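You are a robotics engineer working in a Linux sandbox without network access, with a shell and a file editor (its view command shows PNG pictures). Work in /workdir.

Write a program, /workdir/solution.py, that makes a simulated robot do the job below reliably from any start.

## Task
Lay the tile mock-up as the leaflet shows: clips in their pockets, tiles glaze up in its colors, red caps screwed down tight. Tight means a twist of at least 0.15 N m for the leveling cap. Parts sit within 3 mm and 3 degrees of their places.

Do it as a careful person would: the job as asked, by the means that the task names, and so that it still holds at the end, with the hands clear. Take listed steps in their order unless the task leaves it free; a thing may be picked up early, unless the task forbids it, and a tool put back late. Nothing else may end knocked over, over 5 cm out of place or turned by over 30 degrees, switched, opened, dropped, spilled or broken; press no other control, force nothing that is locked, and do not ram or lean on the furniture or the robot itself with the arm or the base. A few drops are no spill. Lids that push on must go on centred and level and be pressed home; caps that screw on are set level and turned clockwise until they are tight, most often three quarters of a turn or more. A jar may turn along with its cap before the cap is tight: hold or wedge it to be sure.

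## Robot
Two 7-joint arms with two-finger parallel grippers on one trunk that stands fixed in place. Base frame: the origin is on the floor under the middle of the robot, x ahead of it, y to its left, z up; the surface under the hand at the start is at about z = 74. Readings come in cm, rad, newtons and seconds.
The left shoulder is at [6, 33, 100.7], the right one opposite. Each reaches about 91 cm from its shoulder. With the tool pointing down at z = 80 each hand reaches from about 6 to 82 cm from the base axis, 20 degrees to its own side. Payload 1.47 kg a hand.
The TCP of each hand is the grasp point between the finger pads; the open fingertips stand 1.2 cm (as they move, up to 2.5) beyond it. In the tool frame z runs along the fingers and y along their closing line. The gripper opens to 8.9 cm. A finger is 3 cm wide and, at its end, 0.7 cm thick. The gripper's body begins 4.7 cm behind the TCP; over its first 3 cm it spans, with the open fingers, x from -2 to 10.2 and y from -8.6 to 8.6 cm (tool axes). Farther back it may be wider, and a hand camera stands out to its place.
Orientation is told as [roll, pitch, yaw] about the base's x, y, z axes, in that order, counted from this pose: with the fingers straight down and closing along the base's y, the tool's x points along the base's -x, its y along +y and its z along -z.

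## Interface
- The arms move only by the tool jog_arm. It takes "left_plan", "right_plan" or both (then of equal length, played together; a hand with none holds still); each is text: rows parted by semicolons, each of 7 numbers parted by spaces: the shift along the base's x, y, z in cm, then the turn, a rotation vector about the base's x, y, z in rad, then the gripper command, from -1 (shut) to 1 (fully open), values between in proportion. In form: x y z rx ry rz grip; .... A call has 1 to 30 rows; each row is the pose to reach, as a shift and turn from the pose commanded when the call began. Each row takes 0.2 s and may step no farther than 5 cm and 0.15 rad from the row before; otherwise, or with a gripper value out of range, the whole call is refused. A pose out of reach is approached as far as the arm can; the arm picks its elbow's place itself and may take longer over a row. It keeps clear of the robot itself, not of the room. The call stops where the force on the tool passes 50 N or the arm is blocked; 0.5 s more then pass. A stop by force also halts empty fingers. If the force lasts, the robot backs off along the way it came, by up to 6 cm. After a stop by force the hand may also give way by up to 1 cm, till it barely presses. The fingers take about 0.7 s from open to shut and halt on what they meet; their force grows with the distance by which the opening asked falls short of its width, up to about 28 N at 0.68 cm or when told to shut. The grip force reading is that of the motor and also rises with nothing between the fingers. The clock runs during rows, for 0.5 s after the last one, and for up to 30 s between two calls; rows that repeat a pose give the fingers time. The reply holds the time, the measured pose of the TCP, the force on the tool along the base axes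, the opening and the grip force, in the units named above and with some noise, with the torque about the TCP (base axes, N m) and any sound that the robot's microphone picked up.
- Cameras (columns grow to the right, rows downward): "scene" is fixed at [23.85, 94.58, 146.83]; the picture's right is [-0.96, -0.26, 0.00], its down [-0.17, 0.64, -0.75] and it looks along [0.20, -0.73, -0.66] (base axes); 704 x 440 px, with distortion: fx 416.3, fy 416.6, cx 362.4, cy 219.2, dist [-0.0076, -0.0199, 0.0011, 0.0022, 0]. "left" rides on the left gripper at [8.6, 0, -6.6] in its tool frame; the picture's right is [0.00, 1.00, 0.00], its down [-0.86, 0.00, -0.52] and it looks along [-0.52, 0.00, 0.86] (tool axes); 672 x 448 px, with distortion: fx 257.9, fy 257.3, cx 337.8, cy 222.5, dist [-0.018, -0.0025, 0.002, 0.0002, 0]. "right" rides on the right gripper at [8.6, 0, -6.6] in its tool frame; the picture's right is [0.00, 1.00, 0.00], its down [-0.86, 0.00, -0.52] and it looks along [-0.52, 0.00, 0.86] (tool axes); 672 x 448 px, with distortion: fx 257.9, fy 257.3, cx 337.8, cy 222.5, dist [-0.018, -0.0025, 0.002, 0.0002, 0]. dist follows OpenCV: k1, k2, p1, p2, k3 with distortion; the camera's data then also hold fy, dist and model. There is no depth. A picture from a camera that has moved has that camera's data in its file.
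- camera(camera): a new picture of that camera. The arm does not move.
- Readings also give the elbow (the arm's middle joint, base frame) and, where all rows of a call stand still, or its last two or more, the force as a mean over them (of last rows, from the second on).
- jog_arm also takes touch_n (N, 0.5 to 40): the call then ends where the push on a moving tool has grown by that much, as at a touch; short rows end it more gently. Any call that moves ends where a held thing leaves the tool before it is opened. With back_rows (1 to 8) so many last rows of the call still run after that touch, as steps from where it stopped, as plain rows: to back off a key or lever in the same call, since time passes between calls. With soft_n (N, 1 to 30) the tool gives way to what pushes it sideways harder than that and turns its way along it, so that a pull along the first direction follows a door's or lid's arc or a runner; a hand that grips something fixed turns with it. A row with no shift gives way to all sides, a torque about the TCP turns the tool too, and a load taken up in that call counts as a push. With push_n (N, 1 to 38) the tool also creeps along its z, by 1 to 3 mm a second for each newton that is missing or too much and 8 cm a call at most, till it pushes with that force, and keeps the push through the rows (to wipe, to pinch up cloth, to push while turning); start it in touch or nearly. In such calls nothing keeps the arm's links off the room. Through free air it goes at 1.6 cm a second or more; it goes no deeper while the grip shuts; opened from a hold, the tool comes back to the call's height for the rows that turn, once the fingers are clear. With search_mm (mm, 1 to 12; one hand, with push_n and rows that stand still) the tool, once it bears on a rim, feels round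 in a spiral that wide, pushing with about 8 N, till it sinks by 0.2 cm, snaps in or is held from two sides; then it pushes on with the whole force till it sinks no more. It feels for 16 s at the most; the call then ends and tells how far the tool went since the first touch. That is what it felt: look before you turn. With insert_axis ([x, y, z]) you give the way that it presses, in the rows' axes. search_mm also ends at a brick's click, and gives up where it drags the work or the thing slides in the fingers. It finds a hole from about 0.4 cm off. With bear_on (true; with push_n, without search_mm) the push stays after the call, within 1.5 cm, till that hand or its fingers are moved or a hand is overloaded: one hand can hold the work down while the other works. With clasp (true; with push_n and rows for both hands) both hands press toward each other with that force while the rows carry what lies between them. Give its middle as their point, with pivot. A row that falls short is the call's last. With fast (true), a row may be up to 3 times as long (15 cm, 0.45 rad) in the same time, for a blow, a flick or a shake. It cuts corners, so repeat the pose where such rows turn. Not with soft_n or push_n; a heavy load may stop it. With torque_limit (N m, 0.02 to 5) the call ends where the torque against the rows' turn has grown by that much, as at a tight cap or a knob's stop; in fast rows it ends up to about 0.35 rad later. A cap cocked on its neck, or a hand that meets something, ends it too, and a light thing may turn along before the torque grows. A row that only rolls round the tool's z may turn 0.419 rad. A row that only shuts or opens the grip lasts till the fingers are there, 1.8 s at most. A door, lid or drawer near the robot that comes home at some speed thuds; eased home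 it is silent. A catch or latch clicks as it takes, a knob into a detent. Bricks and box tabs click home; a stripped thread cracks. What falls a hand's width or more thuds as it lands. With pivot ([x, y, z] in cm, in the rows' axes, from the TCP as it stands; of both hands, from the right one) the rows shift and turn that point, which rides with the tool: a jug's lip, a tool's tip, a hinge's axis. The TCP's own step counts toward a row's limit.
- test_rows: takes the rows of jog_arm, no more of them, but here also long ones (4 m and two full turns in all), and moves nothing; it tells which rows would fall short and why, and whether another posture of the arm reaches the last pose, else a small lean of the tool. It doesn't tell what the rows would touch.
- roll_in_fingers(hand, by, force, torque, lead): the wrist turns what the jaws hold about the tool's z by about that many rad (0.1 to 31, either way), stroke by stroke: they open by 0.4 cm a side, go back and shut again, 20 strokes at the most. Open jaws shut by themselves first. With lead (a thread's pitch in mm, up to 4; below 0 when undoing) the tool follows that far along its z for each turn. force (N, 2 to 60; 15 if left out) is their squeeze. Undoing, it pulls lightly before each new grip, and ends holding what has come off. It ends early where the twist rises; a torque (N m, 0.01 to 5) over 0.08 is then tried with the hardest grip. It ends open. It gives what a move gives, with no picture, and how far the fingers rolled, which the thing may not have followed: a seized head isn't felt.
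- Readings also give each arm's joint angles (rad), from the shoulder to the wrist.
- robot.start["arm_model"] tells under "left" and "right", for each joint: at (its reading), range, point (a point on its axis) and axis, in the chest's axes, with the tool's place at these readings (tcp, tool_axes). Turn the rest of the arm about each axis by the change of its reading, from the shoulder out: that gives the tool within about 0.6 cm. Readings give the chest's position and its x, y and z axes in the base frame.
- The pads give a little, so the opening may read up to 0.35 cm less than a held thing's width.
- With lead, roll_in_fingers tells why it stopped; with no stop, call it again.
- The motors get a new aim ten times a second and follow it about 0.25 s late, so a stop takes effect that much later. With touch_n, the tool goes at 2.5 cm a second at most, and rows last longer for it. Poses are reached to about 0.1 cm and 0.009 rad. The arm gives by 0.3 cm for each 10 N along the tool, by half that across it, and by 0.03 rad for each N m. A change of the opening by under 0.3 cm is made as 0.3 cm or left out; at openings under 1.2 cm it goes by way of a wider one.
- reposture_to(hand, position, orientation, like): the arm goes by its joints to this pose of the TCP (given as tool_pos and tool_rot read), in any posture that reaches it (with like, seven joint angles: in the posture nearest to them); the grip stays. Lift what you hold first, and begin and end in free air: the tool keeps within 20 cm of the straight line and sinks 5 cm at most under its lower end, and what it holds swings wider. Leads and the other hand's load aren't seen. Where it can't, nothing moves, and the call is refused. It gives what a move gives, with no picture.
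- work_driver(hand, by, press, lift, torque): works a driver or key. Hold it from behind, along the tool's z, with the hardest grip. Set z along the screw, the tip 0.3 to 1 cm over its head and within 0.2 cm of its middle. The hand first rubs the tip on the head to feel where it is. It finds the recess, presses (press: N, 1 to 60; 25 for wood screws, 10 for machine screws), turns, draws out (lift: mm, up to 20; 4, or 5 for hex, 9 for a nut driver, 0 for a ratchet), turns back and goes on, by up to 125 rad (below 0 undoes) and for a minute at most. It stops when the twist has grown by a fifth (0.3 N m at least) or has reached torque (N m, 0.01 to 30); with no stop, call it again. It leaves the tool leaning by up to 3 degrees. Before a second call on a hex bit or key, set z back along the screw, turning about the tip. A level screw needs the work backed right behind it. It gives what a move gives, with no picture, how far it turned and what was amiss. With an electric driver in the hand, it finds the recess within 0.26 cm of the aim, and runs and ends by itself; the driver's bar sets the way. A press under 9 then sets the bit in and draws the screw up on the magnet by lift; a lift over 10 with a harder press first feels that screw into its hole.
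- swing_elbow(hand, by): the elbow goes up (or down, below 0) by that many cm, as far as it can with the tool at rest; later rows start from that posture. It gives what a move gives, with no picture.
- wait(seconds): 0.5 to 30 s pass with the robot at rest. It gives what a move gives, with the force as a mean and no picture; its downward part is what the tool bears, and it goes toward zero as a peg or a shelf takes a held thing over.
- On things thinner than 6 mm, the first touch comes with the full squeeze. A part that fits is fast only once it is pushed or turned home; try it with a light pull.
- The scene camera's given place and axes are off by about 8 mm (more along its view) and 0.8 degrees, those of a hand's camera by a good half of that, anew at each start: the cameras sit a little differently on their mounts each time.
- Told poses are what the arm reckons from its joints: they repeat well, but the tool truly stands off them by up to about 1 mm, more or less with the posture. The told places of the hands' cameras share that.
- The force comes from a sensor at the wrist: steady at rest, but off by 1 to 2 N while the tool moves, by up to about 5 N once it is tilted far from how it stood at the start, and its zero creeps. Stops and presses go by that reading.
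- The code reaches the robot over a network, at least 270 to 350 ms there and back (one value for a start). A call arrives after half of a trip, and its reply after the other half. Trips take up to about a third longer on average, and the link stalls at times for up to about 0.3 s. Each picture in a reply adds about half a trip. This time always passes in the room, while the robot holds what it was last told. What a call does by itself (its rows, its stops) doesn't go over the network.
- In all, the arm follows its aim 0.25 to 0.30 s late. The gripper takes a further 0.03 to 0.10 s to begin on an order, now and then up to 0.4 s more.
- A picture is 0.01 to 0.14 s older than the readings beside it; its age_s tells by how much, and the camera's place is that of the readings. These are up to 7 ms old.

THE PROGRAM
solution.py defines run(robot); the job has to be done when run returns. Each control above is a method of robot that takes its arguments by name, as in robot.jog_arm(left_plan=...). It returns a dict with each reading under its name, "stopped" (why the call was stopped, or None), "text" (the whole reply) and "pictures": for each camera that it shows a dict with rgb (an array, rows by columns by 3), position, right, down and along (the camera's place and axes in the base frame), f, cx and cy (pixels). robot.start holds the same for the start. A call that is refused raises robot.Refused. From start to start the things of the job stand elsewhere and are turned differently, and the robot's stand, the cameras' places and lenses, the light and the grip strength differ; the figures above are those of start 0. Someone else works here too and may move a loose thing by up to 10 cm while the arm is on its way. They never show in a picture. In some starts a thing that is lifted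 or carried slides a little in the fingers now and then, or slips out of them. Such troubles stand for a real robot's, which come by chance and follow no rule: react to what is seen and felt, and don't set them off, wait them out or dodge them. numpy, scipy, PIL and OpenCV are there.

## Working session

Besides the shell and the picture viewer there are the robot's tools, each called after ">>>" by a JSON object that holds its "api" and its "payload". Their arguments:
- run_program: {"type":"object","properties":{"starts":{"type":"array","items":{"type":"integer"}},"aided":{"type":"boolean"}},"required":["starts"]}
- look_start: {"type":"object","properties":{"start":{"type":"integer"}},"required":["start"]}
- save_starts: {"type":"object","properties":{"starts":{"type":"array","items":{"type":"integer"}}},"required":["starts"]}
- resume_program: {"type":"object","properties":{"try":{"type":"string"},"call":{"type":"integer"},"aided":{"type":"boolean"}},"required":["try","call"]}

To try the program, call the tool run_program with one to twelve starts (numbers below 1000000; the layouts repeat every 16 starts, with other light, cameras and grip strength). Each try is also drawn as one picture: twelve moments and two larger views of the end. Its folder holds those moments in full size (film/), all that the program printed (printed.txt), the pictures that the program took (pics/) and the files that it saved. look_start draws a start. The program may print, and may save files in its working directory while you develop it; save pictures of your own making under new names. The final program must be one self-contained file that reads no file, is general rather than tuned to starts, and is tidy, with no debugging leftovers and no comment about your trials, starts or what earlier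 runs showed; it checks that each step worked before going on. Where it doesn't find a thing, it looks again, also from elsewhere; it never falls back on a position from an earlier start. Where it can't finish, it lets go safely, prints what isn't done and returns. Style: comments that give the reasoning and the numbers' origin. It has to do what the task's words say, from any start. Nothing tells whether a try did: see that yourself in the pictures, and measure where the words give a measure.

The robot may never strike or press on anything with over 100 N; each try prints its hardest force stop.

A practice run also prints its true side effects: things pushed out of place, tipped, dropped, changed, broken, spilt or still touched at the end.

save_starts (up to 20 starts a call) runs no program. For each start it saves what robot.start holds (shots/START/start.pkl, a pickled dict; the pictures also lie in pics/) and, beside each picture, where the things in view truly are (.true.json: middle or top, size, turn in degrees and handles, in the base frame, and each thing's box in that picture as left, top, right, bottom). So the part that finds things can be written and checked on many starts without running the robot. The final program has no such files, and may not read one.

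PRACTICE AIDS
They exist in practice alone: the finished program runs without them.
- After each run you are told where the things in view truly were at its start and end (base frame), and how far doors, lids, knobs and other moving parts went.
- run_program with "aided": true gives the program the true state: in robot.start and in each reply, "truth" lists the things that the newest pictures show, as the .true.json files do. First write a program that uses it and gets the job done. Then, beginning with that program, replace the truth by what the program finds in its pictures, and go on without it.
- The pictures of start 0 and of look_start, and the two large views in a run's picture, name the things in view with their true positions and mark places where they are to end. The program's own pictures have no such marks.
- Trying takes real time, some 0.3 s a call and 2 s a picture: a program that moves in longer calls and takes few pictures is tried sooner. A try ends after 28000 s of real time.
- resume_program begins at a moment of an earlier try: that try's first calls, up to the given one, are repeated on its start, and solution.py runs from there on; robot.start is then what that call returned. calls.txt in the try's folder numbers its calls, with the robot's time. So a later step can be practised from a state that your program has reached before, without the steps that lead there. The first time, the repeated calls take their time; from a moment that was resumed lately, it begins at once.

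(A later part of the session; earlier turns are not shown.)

>>> {"api": "run_program", "payload": {"starts": [2,3,4,5,6,14,15,16,17,27,28,29], "aided": true}}

```text
start 2: the program ran to its end; ended at 1538 s after 591 calls; force stops 1, the hardest at 50 N; side effects: none; picture: runs/033_start2/film.png
truly, at the start (base frame, cm): mock-up board middle [51.2, 8.6, 74.9], turned -92.0 degrees; half tile middle [58.6, -29.5, 74.5], turned 90.0 degrees; wall tile middle [52.6, 47.4, 74.5], turned -82.0 degrees; half tile middle [38.3, -42.3, 74.5], turned -166.0 degrees; wall tile middle [60.4, 33.0, 74.5], turned 0.0 degrees; wall tile middle [39.5, 42.8, 74.5], turned 2.0 degrees; half tile middle [54.1, -42.3, 74.5], turned -5.0 degrees; wall tile middle [42.2, 33.7, 74.5], turned 14.0 degrees; half tile middle [72.6, -18.4, 74.5], turned 156.0 degrees; wall tile middle [67.7, 44.2, 74.5], turned -176.0 degrees; wall tile middle [40.5, 55.6, 74.5], turned -77.0 degrees; leveling clip middle [47.0, -18.8, 75.9], turned 149.0 degrees; leveling clip middle [57.0, -17.9, 75.9], turned 123.0 degrees; leveling clip middle [32.6, -15.1, 75.9], turned -160.0 degrees; leveling clip middle [69.4, -43.0, 75.9], turned 16.0 degrees; leveling cap middle [32.9, -6.8, 75.3], turned 26.0 degrees
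truly, at the end (base frame, cm): mock-up board middle [51.1, 8.6, 74.9], turned -92.0 degrees; half tile middle [48.6, -2.9, 75.9], turned 89.0 degrees; wall tile middle [43.3, 1.1, 75.9], turned 89.0 degrees; half tile middle [59.6, -3.2, 75.9], turned -90.0 degrees; wall tile middle [60.0, 8.3, 75.9], turned -91.0 degrees; wall tile middle [43.8, 16.6, 75.9], turned -91.0 degrees; half tile middle [49.4, 20.3, 75.9], turned 89.0 degrees; wall tile middle [54.2, 0.8, 75.9], turned -91.0 degrees; half tile middle [60.4, 20.0, 75.9], turned 88.0 degrees; wall tile middle [49.0, 8.7, 75.9], turned 89.0 degrees; wall tile middle [54.7, 16.3, 75.9], turned 89.0 degrees; leveling clip middle [56.9, -3.2, 77.0], turned 87.0 degrees; leveling clip middle [46.6, 20.4, 77.0], turned -93.0 degrees; leveling clip middle [57.3, 12.3, 77.0], turned -94.0 degrees; leveling clip middle [46.1, 4.9, 77.0], turned 87.0 degrees; leveling cap middle [57.3, 12.3, 77.7], turned 48.0 degrees
The mock-up is laid: 4 clips, 10 tiles, 4 caps tight.

start 3: the program ran to its end; ended at 1261 s after 458 calls; force stops 2, the hardest at 50 N; side effects: none; picture: runs/033_start3/film.png
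truly, at the start (base frame, cm): mock-up board middle [47.4, 15.0, 74.9], turned -90.0 degrees; half tile middle [67.2, -10.4, 74.5], turned 120.0 degrees; wall tile middle [59.6, 59.8, 74.5], turned 44.0 degrees; half tile middle [41.8, -22.0, 74.5], turned -134.0 degrees; wall tile middle [59.1, 39.1, 74.5], turned -5.0 degrees; wall tile middle [39.1, 48.9, 74.5], turned 4.0 degrees; half tile middle [64.2, -35.9, 74.5], turned -160.0 degrees; wall tile middle [38.2, 39.6, 74.5], turned 12.0 degrees; half tile middle [84.5, -14.9, 74.5], turned -30.0 degrees; wall tile middle [66.3, 47.5, 74.5], turned 2.0 degrees; wall tile middle [43.0, 63.7, 74.5], turned -14.0 degrees; leveling clip middle [43.4, -13.3, 75.9], turned -82.0 degrees; leveling clip middle [52.5, -20.4, 75.9], turned 37.0 degrees; leveling clip middle [57.6, -12.4, 75.9], turned 63.0 degrees; leveling clip middle [65.1, 5.5, 75.9], turned -69.0 degrees; leveling cap middle [34.4, -31.9, 75.3], turned -147.0 degrees
truly, at the end (base frame, cm): mock-up board middle [46.7, 18.1, 74.9], turned -91.0 degrees; half tile middle [55.7, 29.5, 75.9], turned 89.0 degrees; wall tile middle [55.5, 17.9, 75.9], turned -90.0 degrees; half tile middle [55.4, 6.4, 75.9], turned -91.0 degrees; wall tile middle [38.9, 10.3, 75.9], turned -90.0 degrees; wall tile middle [44.5, 18.1, 75.9], turned -90.0 degrees; half tile middle [44.6, 29.7, 75.9], turned -90.0 degrees; wall tile middle [39.1, 25.9, 75.9], turned -90.0 degrees; half tile middle [44.4, 6.5, 75.9], turned -91.0 degrees; wall tile middle [49.8, 10.2, 75.9], turned -90.0 degrees; wall tile middle [50.0, 25.8, 75.9], turned -90.0 degrees; leveling clip middle [52.8, 21.9, 77.0], turned -93.0 degrees; leveling clip middle [52.6, 6.4, 77.0], turned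 87.0 degrees; leveling clip middle [41.7, 14.2, 77.0], turned 87.0 degrees; leveling cap middle [41.7, 14.2, 77.7], turned -55.0 degrees; leveling cap middle [41.9, 29.7, 77.7], turned 42.0 degrees
The mock-up is laid: 4 clips, 10 tiles, 4 caps tight.

start 4: the program ran to its end; ended at 1221 s after 464 calls; force stops 0; side effects: none; picture: runs/033_start4/film.png
truly, at the start (base frame, cm): mock-up board middle [51.5, 4.5, 74.9], turned 83.0 degrees; half tile middle [55.1, -30.3, 74.5], turned -60.0 degrees; wall tile middle [58.3, 58.4, 74.5], turned -37.0 degrees; half tile middle [46.1, -20.8, 74.5], turned 9.0 degrees; wall tile middle [57.2, 28.3, 74.5], turned 0.0 degrees; wall tile middle [40.4, 39.6, 74.5], turned -2.0 degrees; half tile middle [65.0, -40.3, 74.5], turned 69.0 degrees; wall tile middle [40.1, 30.6, 74.5], turned -16.0 degrees; half tile middle [56.0, -19.5, 74.5], turned 3.0 degrees; wall tile middle [64.9, 42.9, 74.5], turned -42.0 degrees; wall tile middle [39.6, 56.3, 74.5], turned -115.0 degrees; leveling clip middle [37.0, -21.4, 75.9], turned 137.0 degrees; leveling clip middle [65.3, -29.2, 75.9], turned 148.0 degrees; leveling clip middle [74.9, -13.7, 75.9], turned -66.0 degrees; leveling clip middle [34.7, -30.2, 75.9], turned 80.0 degrees; leveling cap middle [31.8, 9.4, 75.3], turned -160.0 degrees
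truly, at the end (base frame, cm): mock-up board middle [51.5, 4.5, 74.9], turned 83.0 degrees; half tile middle [41.3, -6.1, 75.9], turned -96.0 degrees; wall tile middle [59.9, 11.3, 75.9], turned -96.0 degrees; half tile middle [52.2, -7.3, 75.9], turned 84.0 degrees; wall tile middle [42.7, 5.5, 75.9], turned -96.0 degrees; wall tile middle [53.6, 4.2, 75.9], turned -96.0 degrees; half tile middle [44.0, 17.0, 75.9], turned 84.0 degrees; wall tile middle [49.0, 12.5, 75.9], turned -96.0 degrees; half tile middle [54.8, 15.7, 75.9], turned -97.0 degrees; wall tile middle [58.1, -4.0, 75.9], turned -96.0 degrees; wall tile middle [47.3, -2.9, 75.9], turned 84.0 degrees; leveling clip middle [45.0, 1.3, 77.0], turned 82.0 degrees; leveling clip middle [46.7, 16.7, 77.0], turned -98.0 degrees; leveling clip middle [56.8, 7.8, 77.0], turned 81.0 degrees; leveling clip middle [55.0, -7.7, 77.0], turned 82.0 degrees; leveling cap middle [55.0, -7.7, 77.7], turned -6.0 degrees
The mock-up is laid: 4 clips, 10 tiles, 4 caps tight.

start 5: the program ran to its end; ended at 1095 s after 406 calls; force stops 0; side effects: none; picture: runs/033_start5/film.png
truly, at the start (base frame, cm): mock-up board middle [52.4, 10.0, 74.9], turned -90.0 degrees; half tile middle [74.9, -43.9, 74.5], turned 153.0 degrees; wall tile middle [66.1, 60.1, 74.5], turned 86.0 degrees; half tile middle [60.2, -12.8, 74.5], turned 62.0 degrees; wall tile middle [62.4, 33.2, 74.5], turned 5.0 degrees; wall tile middle [50.7, 44.0, 74.5], turned -5.0 degrees; half tile middle [54.0, -22.3, 74.5], turned 6.0 degrees; wall tile middle [42.5, 34.7, 74.5], turned -5.0 degrees; half tile middle [86.9, -27.4, 74.5], turned -64.0 degrees; wall tile middle [74.8, 44.6, 74.5], turned 174.0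 degrees; wall tile middle [42.6, 58.0, 74.5], turned -83.0 degrees; leveling clip middle [55.2, -36.7, 75.9], turned 27.0 degrees; leveling clip middle [44.7, -27.7, 75.9], turned -14.0 degrees; leveling clip middle [41.1, -38.2, 75.9], turned 172.0 degrees; leveling clip middle [66.7, -20.8, 75.9], turned 174.0 degrees; leveling cap middle [38.9, -12.9, 75.3], turned 24.0 degrees
truly, at the end (base frame, cm): mock-up board middle [52.3, 10.1, 74.9], turned -90.0 degrees; half tile middle [50.1, -1.6, 75.9], turned 90.0 degrees; wall tile middle [44.7, 2.3, 75.9], turned -89.0 degrees; half tile middle [50.1, 21.6, 75.9], turned 91.0 degrees; wall tile middle [61.2, 10.1, 75.9], turned -90.0 degrees; wall tile middle [50.1, 10.1, 75.9], turned -90.0 degrees; half tile middle [61.2, -1.5, 75.9], turned -89.0 degrees; wall tile middle [55.6, 2.3, 75.9], turned -90.0 degrees; half tile middle [61.1, 21.7, 75.9], turned -90.0 degrees; wall tile middle [44.6, 17.7, 75.9], turned 90.0 degrees; wall tile middle [55.6, 17.8, 75.9], turned 91.0 degrees; leveling clip middle [58.4, -1.5, 77.0], turned 89.0 degrees; leveling clip middle [47.4, 21.7, 77.0], turned 88.0 degrees; leveling clip middle [47.4, 6.2, 77.0], turned -91.0 degrees; leveling clip middle [58.4, 14.0, 77.0], turned -92.0 degrees; leveling cap middle [47.4, 21.7, 77.7], turned 128.0 degrees
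The mock-up is laid: 4 clips, 10 tiles, 4 caps tight.

start 6: the program ran to its end; ended at 1094 s after 421 calls; force stops 0; side effects: none; picture: runs/033_start6/film.png
truly, at the start (base frame, cm): mock-up board middle [59.3, 14.7, 74.9], turned -88.0 degrees; half tile middle [47.7, -14.3, 74.5], turned 16.0 degrees; wall tile middle [62.9, 61.2, 74.5], turned -100.0 degrees; half tile middle [82.9, -18.0, 74.5], turned 97.0 degrees; wall tile middle [66.5, 41.4, 74.5], turned -1.0 degrees; wall tile middle [49.5, 47.4, 74.5], turned 12.0 degrees; half tile middle [61.9, -36.1, 74.5], turned 149.0 degrees; wall tile middle [49.6, 37.7, 74.5], turned -4.0 degrees; half tile middle [69.7, -13.4, 74.5], turned -152.0 degrees; wall tile middle [76.5, 55.8, 74.5], turned -133.0 degrees; wall tile middle [49.0, 58.9, 74.5], turned 21.0 degrees; leveling clip middle [58.0, -9.3, 75.9], turned 32.0 degrees; leveling clip middle [76.1, -21.9, 75.9], turned 144.0 degrees; leveling clip middle [49.8, -24.2, 75.9], turned 25.0 degrees; leveling clip middle [46.3, -7.3, 75.9], turned -177.0 degrees; leveling cap middle [42.3, -30.1, 75.3], turned -12.0 degrees
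truly, at the end (base frame, cm): mock-up board middle [59.3, 14.7, 74.9], turned -88.0 degrees; half tile middle [57.5, 3.0, 75.9], turned 92.0 degrees; wall tile middle [52.0, 6.7, 75.9], turned 92.0 degrees; half tile middle [56.8, 26.4, 75.9], turned 92.0 degrees; wall tile middle [62.4, 22.6, 75.9], turned -88.0 degrees; wall tile middle [57.2, 14.6, 75.9], turned -88.0 degrees; half tile middle [68.5, 3.4, 75.9], turned 92.0 degrees; wall tile middle [62.8, 7.0, 75.9], turned -88.0 degrees; half tile middle [67.7, 26.6, 75.9], turned -88.0 degrees; wall tile middle [51.5, 22.2, 75.9], turned 93.0 degrees; wall tile middle [68.2, 15.1, 75.9], turned -88.0 degrees; leveling clip middle [65.8, 3.3, 77.0], turned 90.0 degrees; leveling clip middle [54.1, 26.2, 77.0], turned -90.0 degrees; leveling clip middle [54.6, 10.7, 77.0], turned 90.0 degrees; leveling clip middle [65.3, 18.8, 77.0], turned 90.0 degrees; leveling cap middle [54.6, 10.7, 77.7], turned 64.0 degrees
The mock-up is laid: 4 clips, 10 tiles, 4 caps tight.

start 14: the program ran to its end; ended at 3362 s after 1286 calls; force stops 0; side effects: none; picture: runs/033_start14/film.png
truly, at the start (base frame, cm): mock-up board middle [62.1, 9.7, 74.9], turned 89.0 degrees; half tile middle [71.7, -21.9, 74.5], turned 8.0 degrees; wall tile middle [68.0, 51.5, 74.5], turned 0.0 degrees; half tile middle [43.9, -13.9, 74.5], turned -174.0 degrees; wall tile middle [79.4, 36.6, 74.5], turned 138.0 degrees; wall tile middle [64.0, 39.0, 74.5], turned -82.0 degrees; half tile middle [85.2, -36.5, 74.5], turned 74.0 degrees; wall tile middle [51.3, 40.1, 74.5], turned 94.0 degrees; half tile middle [76.0, -40.9, 74.5], turned -11.0 degrees; wall tile middle [65.4, 62.3, 74.5], turned 41.0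 degrees; wall tile middle [48.5, 59.6, 74.5], turned 149.0 degrees; leveling clip middle [52.2, -29.0, 75.9], turned -61.0 degrees; leveling clip middle [61.3, -39.3, 75.9], turned -144.0 degrees; leveling clip middle [62.4, -26.0, 75.9], turned 69.0 degrees; leveling clip middle [52.9, -35.4, 75.9], turned 118.0 degrees; leveling cap middle [53.3, -14.8, 75.3], turned 124.0 degrees
truly, at the end (base frame, cm): mock-up board middle [62.1, 9.3, 74.9], turned 89.0 degrees; half tile middle [71.7, -21.9, 74.5], turned 8.0 degrees; wall tile middle [68.0, 51.5, 74.5], turned 0.0 degrees; half tile middle [43.9, -13.9, 74.5], turned -174.0 degrees; wall tile middle [79.4, 36.6, 74.5], turned 138.0 degrees; wall tile middle [64.0, 39.0, 74.5], turned -82.0 degrees; half tile middle [85.2, -36.5, 74.5], turned 74.0 degrees; wall tile middle [51.3, 40.1, 74.5], turned 94.0 degrees; half tile middle [76.0, -40.9, 74.5], turned -11.0 degrees; wall tile middle [65.4, 62.3, 74.5], turned 41.0 degrees; wall tile middle [48.5, 59.6, 74.5], turned 149.0 degrees; leveling clip middle [66.9, -2.4, 76.9], turned 89.0 degrees; leveling clip middle [59.3, -20.4, 75.0], turned 105.0 degrees; leveling clip middle [56.0, 5.4, 76.9], turned 90.0 degrees; leveling clip middle [56.2, 20.9, 76.9], turned -90.0 degrees; leveling cap middle [53.3, -14.8, 75.3], turned 124.0 degrees
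Stopped: a clip lies where no hand gets at it. Not in place: clip, yellow tile, orange tile, white tile, white tile, teal tile, orange tile, yellow tile, teal tile, teal tile, white tile, cap, cap, cap, cap.

start 15: the program ran to its end; ended at 1201 s after 453 calls; force stops 0; side effects: none; picture: runs/033_start15/film.png
truly, at the start (base frame, cm): mock-up board middle [42.4, 10.0, 74.9], turned -90.0 degrees; half tile middle [33.5, -42.3, 74.5], turned -128.0 degrees; wall tile middle [52.9, 55.4, 74.5], turned 42.0 degrees; half tile middle [47.2, -12.5, 74.5], turned -3.0 degrees; wall tile middle [51.4, 34.7, 74.5], turned 170.0 degrees; wall tile middle [33.9, 41.2, 74.5], turned -163.0 degrees; half tile middle [47.3, -21.8, 74.5], turned 158.0 degrees; wall tile middle [32.5, 31.3, 74.5], turned -2.0 degrees; half tile middle [53.2, -32.5, 74.5], turned -113.0 degrees; wall tile middle [56.2, 44.3, 74.5], turned -1.0 degrees; wall tile middle [32.2, 61.8, 74.5], turned 53.0 degrees; leveling clip middle [59.0, -22.6, 75.9], turned 141.0 degrees; leveling clip middle [34.3, -15.5, 75.9], turned -23.0 degrees; leveling clip middle [59.8, -7.3, 75.9], turned 12.0 degrees; leveling clip middle [39.1, -21.4, 75.9], turned -165.0 degrees; leveling cap middle [23.5, -14.4, 75.3], turned 116.0 degrees
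truly, at the end (base frame, cm): mock-up board middle [35.2, 9.9, 74.9], turned -90.0 degrees; half tile middle [44.1, 21.6, 75.9], turned -90.0 degrees; wall tile middle [27.6, 2.1, 75.9], turned -89.0 degrees; half tile middle [33.1, 21.6, 75.9], turned -90.0 degrees; wall tile middle [38.5, 17.6, 75.9], turned 90.0 degrees; wall tile middle [38.5, 2.1, 75.9], turned 90.0 degrees; half tile middle [44.0, -1.7, 75.9], turned 91.0 degrees; wall tile middle [27.6, 17.7, 75.9], turned 91.0 degrees; half tile middle [32.9, -1.6, 75.9], turned -90.0 degrees; wall tile middle [32.9, 9.9, 75.9], turned -90.0 degrees; wall tile middle [44.0, 9.9, 75.9], turned -89.0 degrees; leveling clip middle [41.3, 13.8, 77.0], turned -90.0 degrees; leveling clip middle [30.3, 6.0, 77.0], turned -92.0 degrees; leveling clip middle [30.3, 21.5, 77.0], turned -92.0 degrees; leveling cap middle [30.3, 6.0, 77.7], turned 162.0 degrees; leveling cap middle [41.3, -1.7, 77.7], turned -164.0 degrees
The mock-up is laid: 4 clips, 10 tiles, 4 caps tight.

start 16: the program ran to its end; ended at 1240 s after 485 calls; force stops 0; side effects: none; picture: runs/033_start16/film.png
truly, at the start (base frame, cm): mock-up board middle [44.7, 6.7, 74.9], turned -89.0 degrees; half tile middle [51.2, -47.1, 74.5], turned 1.0 degrees; wall tile middle [62.9, 49.0, 74.5], turned -100.0 degrees; half tile middle [28.9, -16.6, 74.5], turned -144.0 degrees; wall tile middle [54.2, 29.5, 74.5], turned -5.0 degrees; wall tile middle [48.3, 41.2, 74.5], turned -3.0 degrees; half tile middle [65.0, -24.1, 74.5], turned -54.0 degrees; wall tile middle [33.1, 28.9, 74.5], turned 3.0 degrees; half tile middle [65.2, -34.2, 74.5], turned -161.0 degrees; wall tile middle [30.6, 42.0, 74.5], turned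 -178.0 degrees; wall tile middle [40.3, 57.2, 74.5], turned 92.0 degrees; leveling clip middle [42.0, -19.0, 75.9], turned 171.0 degrees; leveling clip middle [36.2, -24.8, 75.9], turned 99.0 degrees; leveling clip middle [39.1, -42.5, 75.9], turned -143.0 degrees; leveling clip middle [46.9, -30.1, 75.9], turned -48.0 degrees; leveling cap middle [27.0, -6.6, 75.3], turned 161.0 degrees
truly, at the end (base frame, cm): mock-up board middle [44.6, 6.5, 74.9], turned -89.0 degrees; half tile middle [42.5, -5.1, 75.9], turned 90.0 degrees; wall tile middle [47.8, 14.3, 75.9], turned 91.0 degrees; half tile middle [53.6, -5.0, 75.9], turned -89.0 degrees; wall tile middle [37.1, -1.4, 75.9], turned -89.0 degrees; wall tile middle [48.0, -1.3, 75.9], turned -89.0 degrees; half tile middle [42.2, 18.1, 75.9], turned -89.0 degrees; wall tile middle [36.9, 14.1, 75.9], turned -88.0 degrees; half tile middle [53.4, 17.9, 76.1], turned -86.0 degrees; wall tile middle [42.3, 6.5, 75.9], turned 91.0 degrees; wall tile middle [53.4, 6.6, 75.9], turned -89.0 degrees; leveling clip middle [39.5, 18.0, 77.0], turned 90.0 degrees; leveling clip middle [39.7, 2.5, 77.0], turned -91.0 degrees; leveling clip middle [50.6, 10.5, 77.0], turned 89.0 degrees; leveling cap middle [39.5, 18.0, 77.7], turned -145.0 degrees; leveling cap middle [39.7, 2.5, 77.7], turned 35.0 degrees
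The mock-up is laid: 4 clips, 10 tiles, 4 caps tight.

start 17: the program ran to its end; ended at 1220 s after 481 calls; force stops 0; side effects: none; picture: runs/033_start17/film.png
truly, at the start (base frame, cm): mock-up board middle [52.4, 15.0, 74.9], turned -90.0 degrees; half tile middle [60.6, -20.5, 74.5], turned -167.0 degrees; wall tile middle [76.7, 61.3, 74.5], turned 132.0 degrees; half tile middle [71.2, 22.1, 74.5], turned -100.0 degrees; wall tile middle [70.0, 35.3, 74.5], turned -93.0 degrees; wall tile middle [42.8, 49.5, 74.5], turned 37.0 degrees; half tile middle [72.3, 10.4, 74.5], turned 23.0 degrees; wall tile middle [45.7, 38.7, 74.5], turned 1.0 degrees; half tile middle [57.8, -10.8, 74.5], turned -80.0 degrees; wall tile middle [67.5, 48.4, 74.5], turned 4.0 degrees; wall tile middle [47.7, 65.5, 74.5], turned -139.0 degrees; leveling clip middle [37.3, -18.2, 75.9], turned 86.0 degrees; leveling clip middle [86.7, -19.1, 75.9], turned -77.0 degrees; leveling clip middle [50.2, -6.4, 75.9], turned -87.0 degrees; leveling clip middle [77.3, -18.9, 75.9], turned -122.0 degrees; leveling cap middle [52.8, -34.6, 75.3], turned 27.0 degrees
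truly, at the end (base frame, cm): mock-up board middle [52.4, 15.0, 74.9], turned -90.0 degrees; half tile middle [50.1, 3.3, 75.9], turned -90.0 degrees; wall tile middle [44.7, 7.2, 75.9], turned 90.0 degrees; half tile middle [50.3, 26.6, 75.9], turned -90.0 degrees; wall tile middle [55.7, 22.8, 75.9], turned -90.0 degrees; wall tile middle [44.8, 22.8, 75.9], turned -90.0 degrees; half tile middle [61.2, 3.4, 75.9], turned 90.0 degrees; wall tile middle [55.6, 7.3, 75.9], turned -90.0 degrees; half tile middle [61.3, 26.7, 75.9], turned -90.0 degrees; wall tile middle [50.3, 15.1, 75.9], turned -90.0 degrees; wall tile middle [61.3, 15.1, 75.9], turned 90.0 degrees; leveling clip middle [58.5, 3.4, 77.0], turned 88.0 degrees; leveling clip middle [47.5, 11.1, 77.0], turned 88.0 degrees; leveling clip middle [58.5, 18.9, 77.0], turned -92.0 degrees; leveling clip middle [47.5, 26.6, 77.0], turned -92.0 degrees; leveling cap middle [47.5, 11.1, 77.7], turned 123.0 degrees
The mock-up is laid: 4 clips, 10 tiles, 4 caps tight.

start 27: the program ran to its end; ended at 968 s after 366 calls; force stops 0; side effects: none; picture: runs/033_start27/film.png
truly, at the start (base frame, cm): mock-up board middle [43.9, 18.2, 74.9], turned -88.0 degrees; half tile middle [77.6, -10.3, 74.5], turned 14.0 degrees; wall tile middle [78.5, 57.2, 74.5], turned -44.0 degrees; half tile middle [67.1, 13.9, 74.5], turned 131.0 degrees; wall tile middle [56.9, 41.9, 74.5], turned 6.0 degrees; wall tile middle [41.2, 53.2, 74.5], turned -1.0 degrees; half tile middle [60.3, -12.6, 74.5], turned 3.0 degrees; wall tile middle [37.6, 41.1, 74.5], turned 5.0 degrees; half tile middle [63.6, -0.8, 74.5], turned 74.0 degrees; wall tile middle [55.9, 58.0, 74.5], turned 108.0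 degrees; wall tile middle [39.2, 63.8, 74.5], turned 155.0 degrees; leveling clip middle [47.6, -16.7, 75.9], turned -94.0 degrees; leveling clip middle [43.5, -26.8, 75.9], turned -80.0 degrees; leveling clip middle [35.4, -23.3, 75.9], turned 2.0 degrees; leveling clip middle [61.6, -29.7, 75.9], turned -32.0 degrees; leveling cap middle [29.5, -4.4, 75.3], turned -150.0 degrees
truly, at the end (base frame, cm): mock-up board middle [43.9, 18.2, 74.9], turned -88.0 degrees; half tile middle [42.2, 6.5, 75.9], turned 92.0 degrees; wall tile middle [36.5, 10.3, 75.9], turned -87.0 degrees; half tile middle [53.2, 7.0, 75.9], turned 92.0 degrees; wall tile middle [52.7, 18.6, 75.9], turned -87.0 degrees; wall tile middle [41.7, 18.2, 75.9], turned -87.0 degrees; half tile middle [41.3, 29.8, 75.9], turned 92.0 degrees; wall tile middle [47.5, 10.6, 75.9], turned -87.0 degrees; half tile middle [52.3, 30.2, 75.9], turned 93.0 degrees; wall tile middle [36.0, 25.7, 75.9], turned -87.0 degrees; wall tile middle [46.9, 26.1, 75.9], turned 92.0 degrees; leveling clip middle [38.6, 29.6, 77.0], turned -90.0 degrees; leveling clip middle [39.1, 14.2, 77.0], turned 90.0 degrees; leveling clip middle [49.8, 22.3, 77.0], turned -90.0 degrees; leveling clip middle [50.4, 6.8, 77.0], turned 90.0 degrees; leveling cap middle [39.1, 14.2, 77.7], turned -97.0 degrees
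The mock-up is laid: 4 clips, 10 tiles, 4 caps tight.

start 28: the program ran to its end; ended at 1176 s after 443 calls; force stops 0; side effects: none; picture: runs/033_start28/film.png
truly, at the start (base frame, cm): mock-up board middle [59.3, 1.9, 74.9], turned 91.0 degrees; half tile middle [65.5, -36.4, 74.5], turned -49.0 degrees; wall tile middle [60.8, 46.9, 74.5], turned 78.0 degrees; half tile middle [47.7, -45.7, 74.5], turned 109.0 degrees; wall tile middle [50.6, 25.2, 74.5], turned 4.0 degrees; wall tile middle [42.3, 32.9, 74.5], turned -1.0 degrees; half tile middle [47.9, -24.3, 74.5], turned 72.0 degrees; wall tile middle [38.3, 6.6, 74.5], turned -79.0 degrees; half tile middle [77.9, -41.0, 74.5], turned -45.0 degrees; wall tile middle [69.4, 26.1, 74.5], turned 10.0 degrees; wall tile middle [43.9, 50.6, 74.5], turned -73.0 degrees; leveling clip middle [65.6, -50.9, 75.9], turned 82.0 degrees; leveling clip middle [71.3, -26.9, 75.9], turned -148.0 degrees; leveling clip middle [41.1, -33.0, 75.9], turned 112.0 degrees; leveling clip middle [79.6, -29.3, 75.9], turned -19.0 degrees; leveling cap middle [39.4, -6.0, 75.3], turned -35.0 degrees
truly, at the end (base frame, cm): mock-up board middle [59.3, 1.8, 74.9], turned 91.0 degrees; half tile middle [50.7, -9.9, 75.9], turned -89.0 degrees; wall tile middle [66.7, 9.7, 75.9], turned -89.0 degrees; half tile middle [61.6, -9.8, 75.9], turned 91.0 degrees; wall tile middle [50.4, 1.7, 75.9], turned -89.0 degrees; wall tile middle [55.8, 9.4, 75.9], turned -88.0 degrees; half tile middle [50.2, 13.2, 75.9], turned 91.0 degrees; wall tile middle [67.1, -5.8, 75.9], turned -89.0 degrees; half tile middle [61.1, 13.4, 75.9], turned -88.0 degrees; wall tile middle [61.3, 1.9, 75.9], turned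 -89.0 degrees; wall tile middle [56.1, -6.0, 75.9], turned 92.0 degrees; leveling clip middle [52.9, 13.3, 77.0], turned -91.0 degrees; leveling clip middle [64.1, 5.8, 77.0], turned -91.0 degrees; leveling clip middle [53.2, -2.2, 77.0], turned -91.0 degrees; leveling clip middle [64.4, -9.7, 77.0], turned 89.0 degrees; leveling cap middle [64.4, -9.7, 77.7], turned -28.0 degrees
The mock-up is laid: 4 clips, 10 tiles, 4 caps tight.

start 29: the program ran to its end; ended at 1315 s after 482 calls; force stops 0; side effects: none; picture: runs/033_start29/film.png
truly, at the start (base frame, cm): mock-up board middle [55.1, 9.5, 74.9], turned -87.0 degrees; half tile middle [89.4, -22.5, 74.5], turned -56.0 degrees; wall tile middle [80.3, 50.2, 74.5], turned -79.0 degrees; half tile middle [49.1, -28.7, 74.5], turned -153.0 degrees; wall tile middle [67.1, 35.9, 74.5], turned -18.0 degrees; wall tile middle [49.8, 42.8, 74.5], turned 4.0 degrees; half tile middle [74.3, -17.5, 74.5], turned -31.0 degrees; wall tile middle [47.4, 32.1, 74.5], turned -1.0 degrees; half tile middle [62.8, -15.5, 74.5], turned 152.0 degrees; wall tile middle [77.7, 6.6, 74.5], turned 80.0 degrees; wall tile middle [53.7, 58.1, 74.5], turned 41.0 degrees; leveling clip middle [62.9, -29.2, 75.9], turned 169.0 degrees; leveling clip middle [77.7, -41.5, 75.9], turned -175.0 degrees; leveling clip middle [49.8, -36.5, 75.9], turned 59.0 degrees; leveling clip middle [77.2, -9.2, 75.9], turned 163.0 degrees; leveling cap middle [49.4, -18.6, 75.3], turned 44.0 degrees
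truly, at the end (base frame, cm): mock-up board middle [55.1, 9.5, 74.9], turned -87.0 degrees; half tile middle [53.8, -2.3, 75.9], turned -87.0 degrees; wall tile middle [48.0, 1.3, 75.9], turned -86.0 degrees; half tile middle [52.3, 21.0, 75.9], turned -85.0 degrees; wall tile middle [57.9, 17.4, 75.9], turned -86.0 degrees; wall tile middle [53.0, 9.5, 75.9], turned -86.0 degrees; half tile middle [64.7, -1.5, 75.9], turned -85.0 degrees; wall tile middle [58.9, 1.9, 75.9], turned -86.0 degrees; half tile middle [63.3, 21.7, 75.9], turned 93.0 degrees; wall tile middle [47.0, 16.7, 75.9], turned 94.0 degrees; wall tile middle [64.0, 10.1, 75.9], turned -86.0 degrees; leveling clip middle [61.0, 13.8, 77.0], turned -89.0 degrees; leveling clip middle [50.5, 5.3, 77.0], turned -88.0 degrees; leveling clip middle [49.5, 20.8, 77.0], turned -88.0 degrees; leveling cap middle [61.0, 13.8, 77.7], turned 116.0 degrees; leveling cap middle [49.5, 20.8, 77.7], turned 20.0 degrees
The mock-up is laid: 4 clips, 10 tiles, 4 caps tight.
```

```bash
cd /workdir; ls; ls runs | tail -20; cat sum.sh; wc -l src/*.py
```

```text
__pycache__
base.py
build.sh
colstat.py
e1.py
ed.py
embed.py
final_candidate.py
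fitgeo.py
g.pkl
geo.py
meas2.py
mont.py
mr.pkl
p1.txt
p2.txt
pics
plot.py
replay.py
runs
seg.sh
shots
show.sh
solution.py
src
src_bak1
st
start0
sum.sh
t_a.py
t_cal.py
t_cases.py
t_dbg.py
t_ev.py
t_ev2.py
t_fk.py
t_hunt.py
t_insp.py
t_j.py
t_leaf.py
t_lib.py
t_load.py
t_map.py
t_parts.py
t_place.py
t_plan.py
t_plan2.py
t_s3.py
t_shape.py
t_vis.py
t_x.py
t_zoom.py
v
025_start7
026_start29
027_start28
028_start29
029_start28
030_start29
031_start28
032_start29
033_start14
033_start15
033_start16
033_start17
033_start2
033_start27
033_start28
033_start29
033_start3
033_start4
033_start5
033_start6
#!/bin/bash
# sum.sh PREFIX : setbacks and odd moves of each try
for d in runs/$1_*; do echo "== $d $(tail -1 $d/log.txt) | $(cat $d/printed.txt | head -3 | cut -c1-150)"
awk '/^STEP/{s=$2} /^  #/{n=$1} /^SETBACK|^HUNT|^MOVE (SLIDE|None)|^REFUSED|Error|^   SPOT.*XX/{print "  s" s, n, $0}' $d/log.txt | cut -c1-${W:-150} | head -${N:-14}; done
   200 src/a_head.py
   181 src/b_stray.py
   662 src/b_vision.py
   343 src/c_motion.py
   360 src/d_setup.py
    47 src/dev.py
   328 src/e_plan.py
   382 src/f_job.py
    13 src/x_drop.py
    22 src/x_e1.py
    46 src/x_e2.py
     9 src/x_e3.py
    17 src/x_e4.py
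     4 src/x_e5.py
    16 src/x_e6.py
     7 src/x_exp.py
    63 src/x_job.py
    39 src/x_sab.py
     2 src/x_state.py
     8 src/x_survey.py
  2749 total
```

```bash
cd /workdir; grep -H SABOTAGE runs/033*/printed.txt | cut -c1-200
```

```text
(no output)
```

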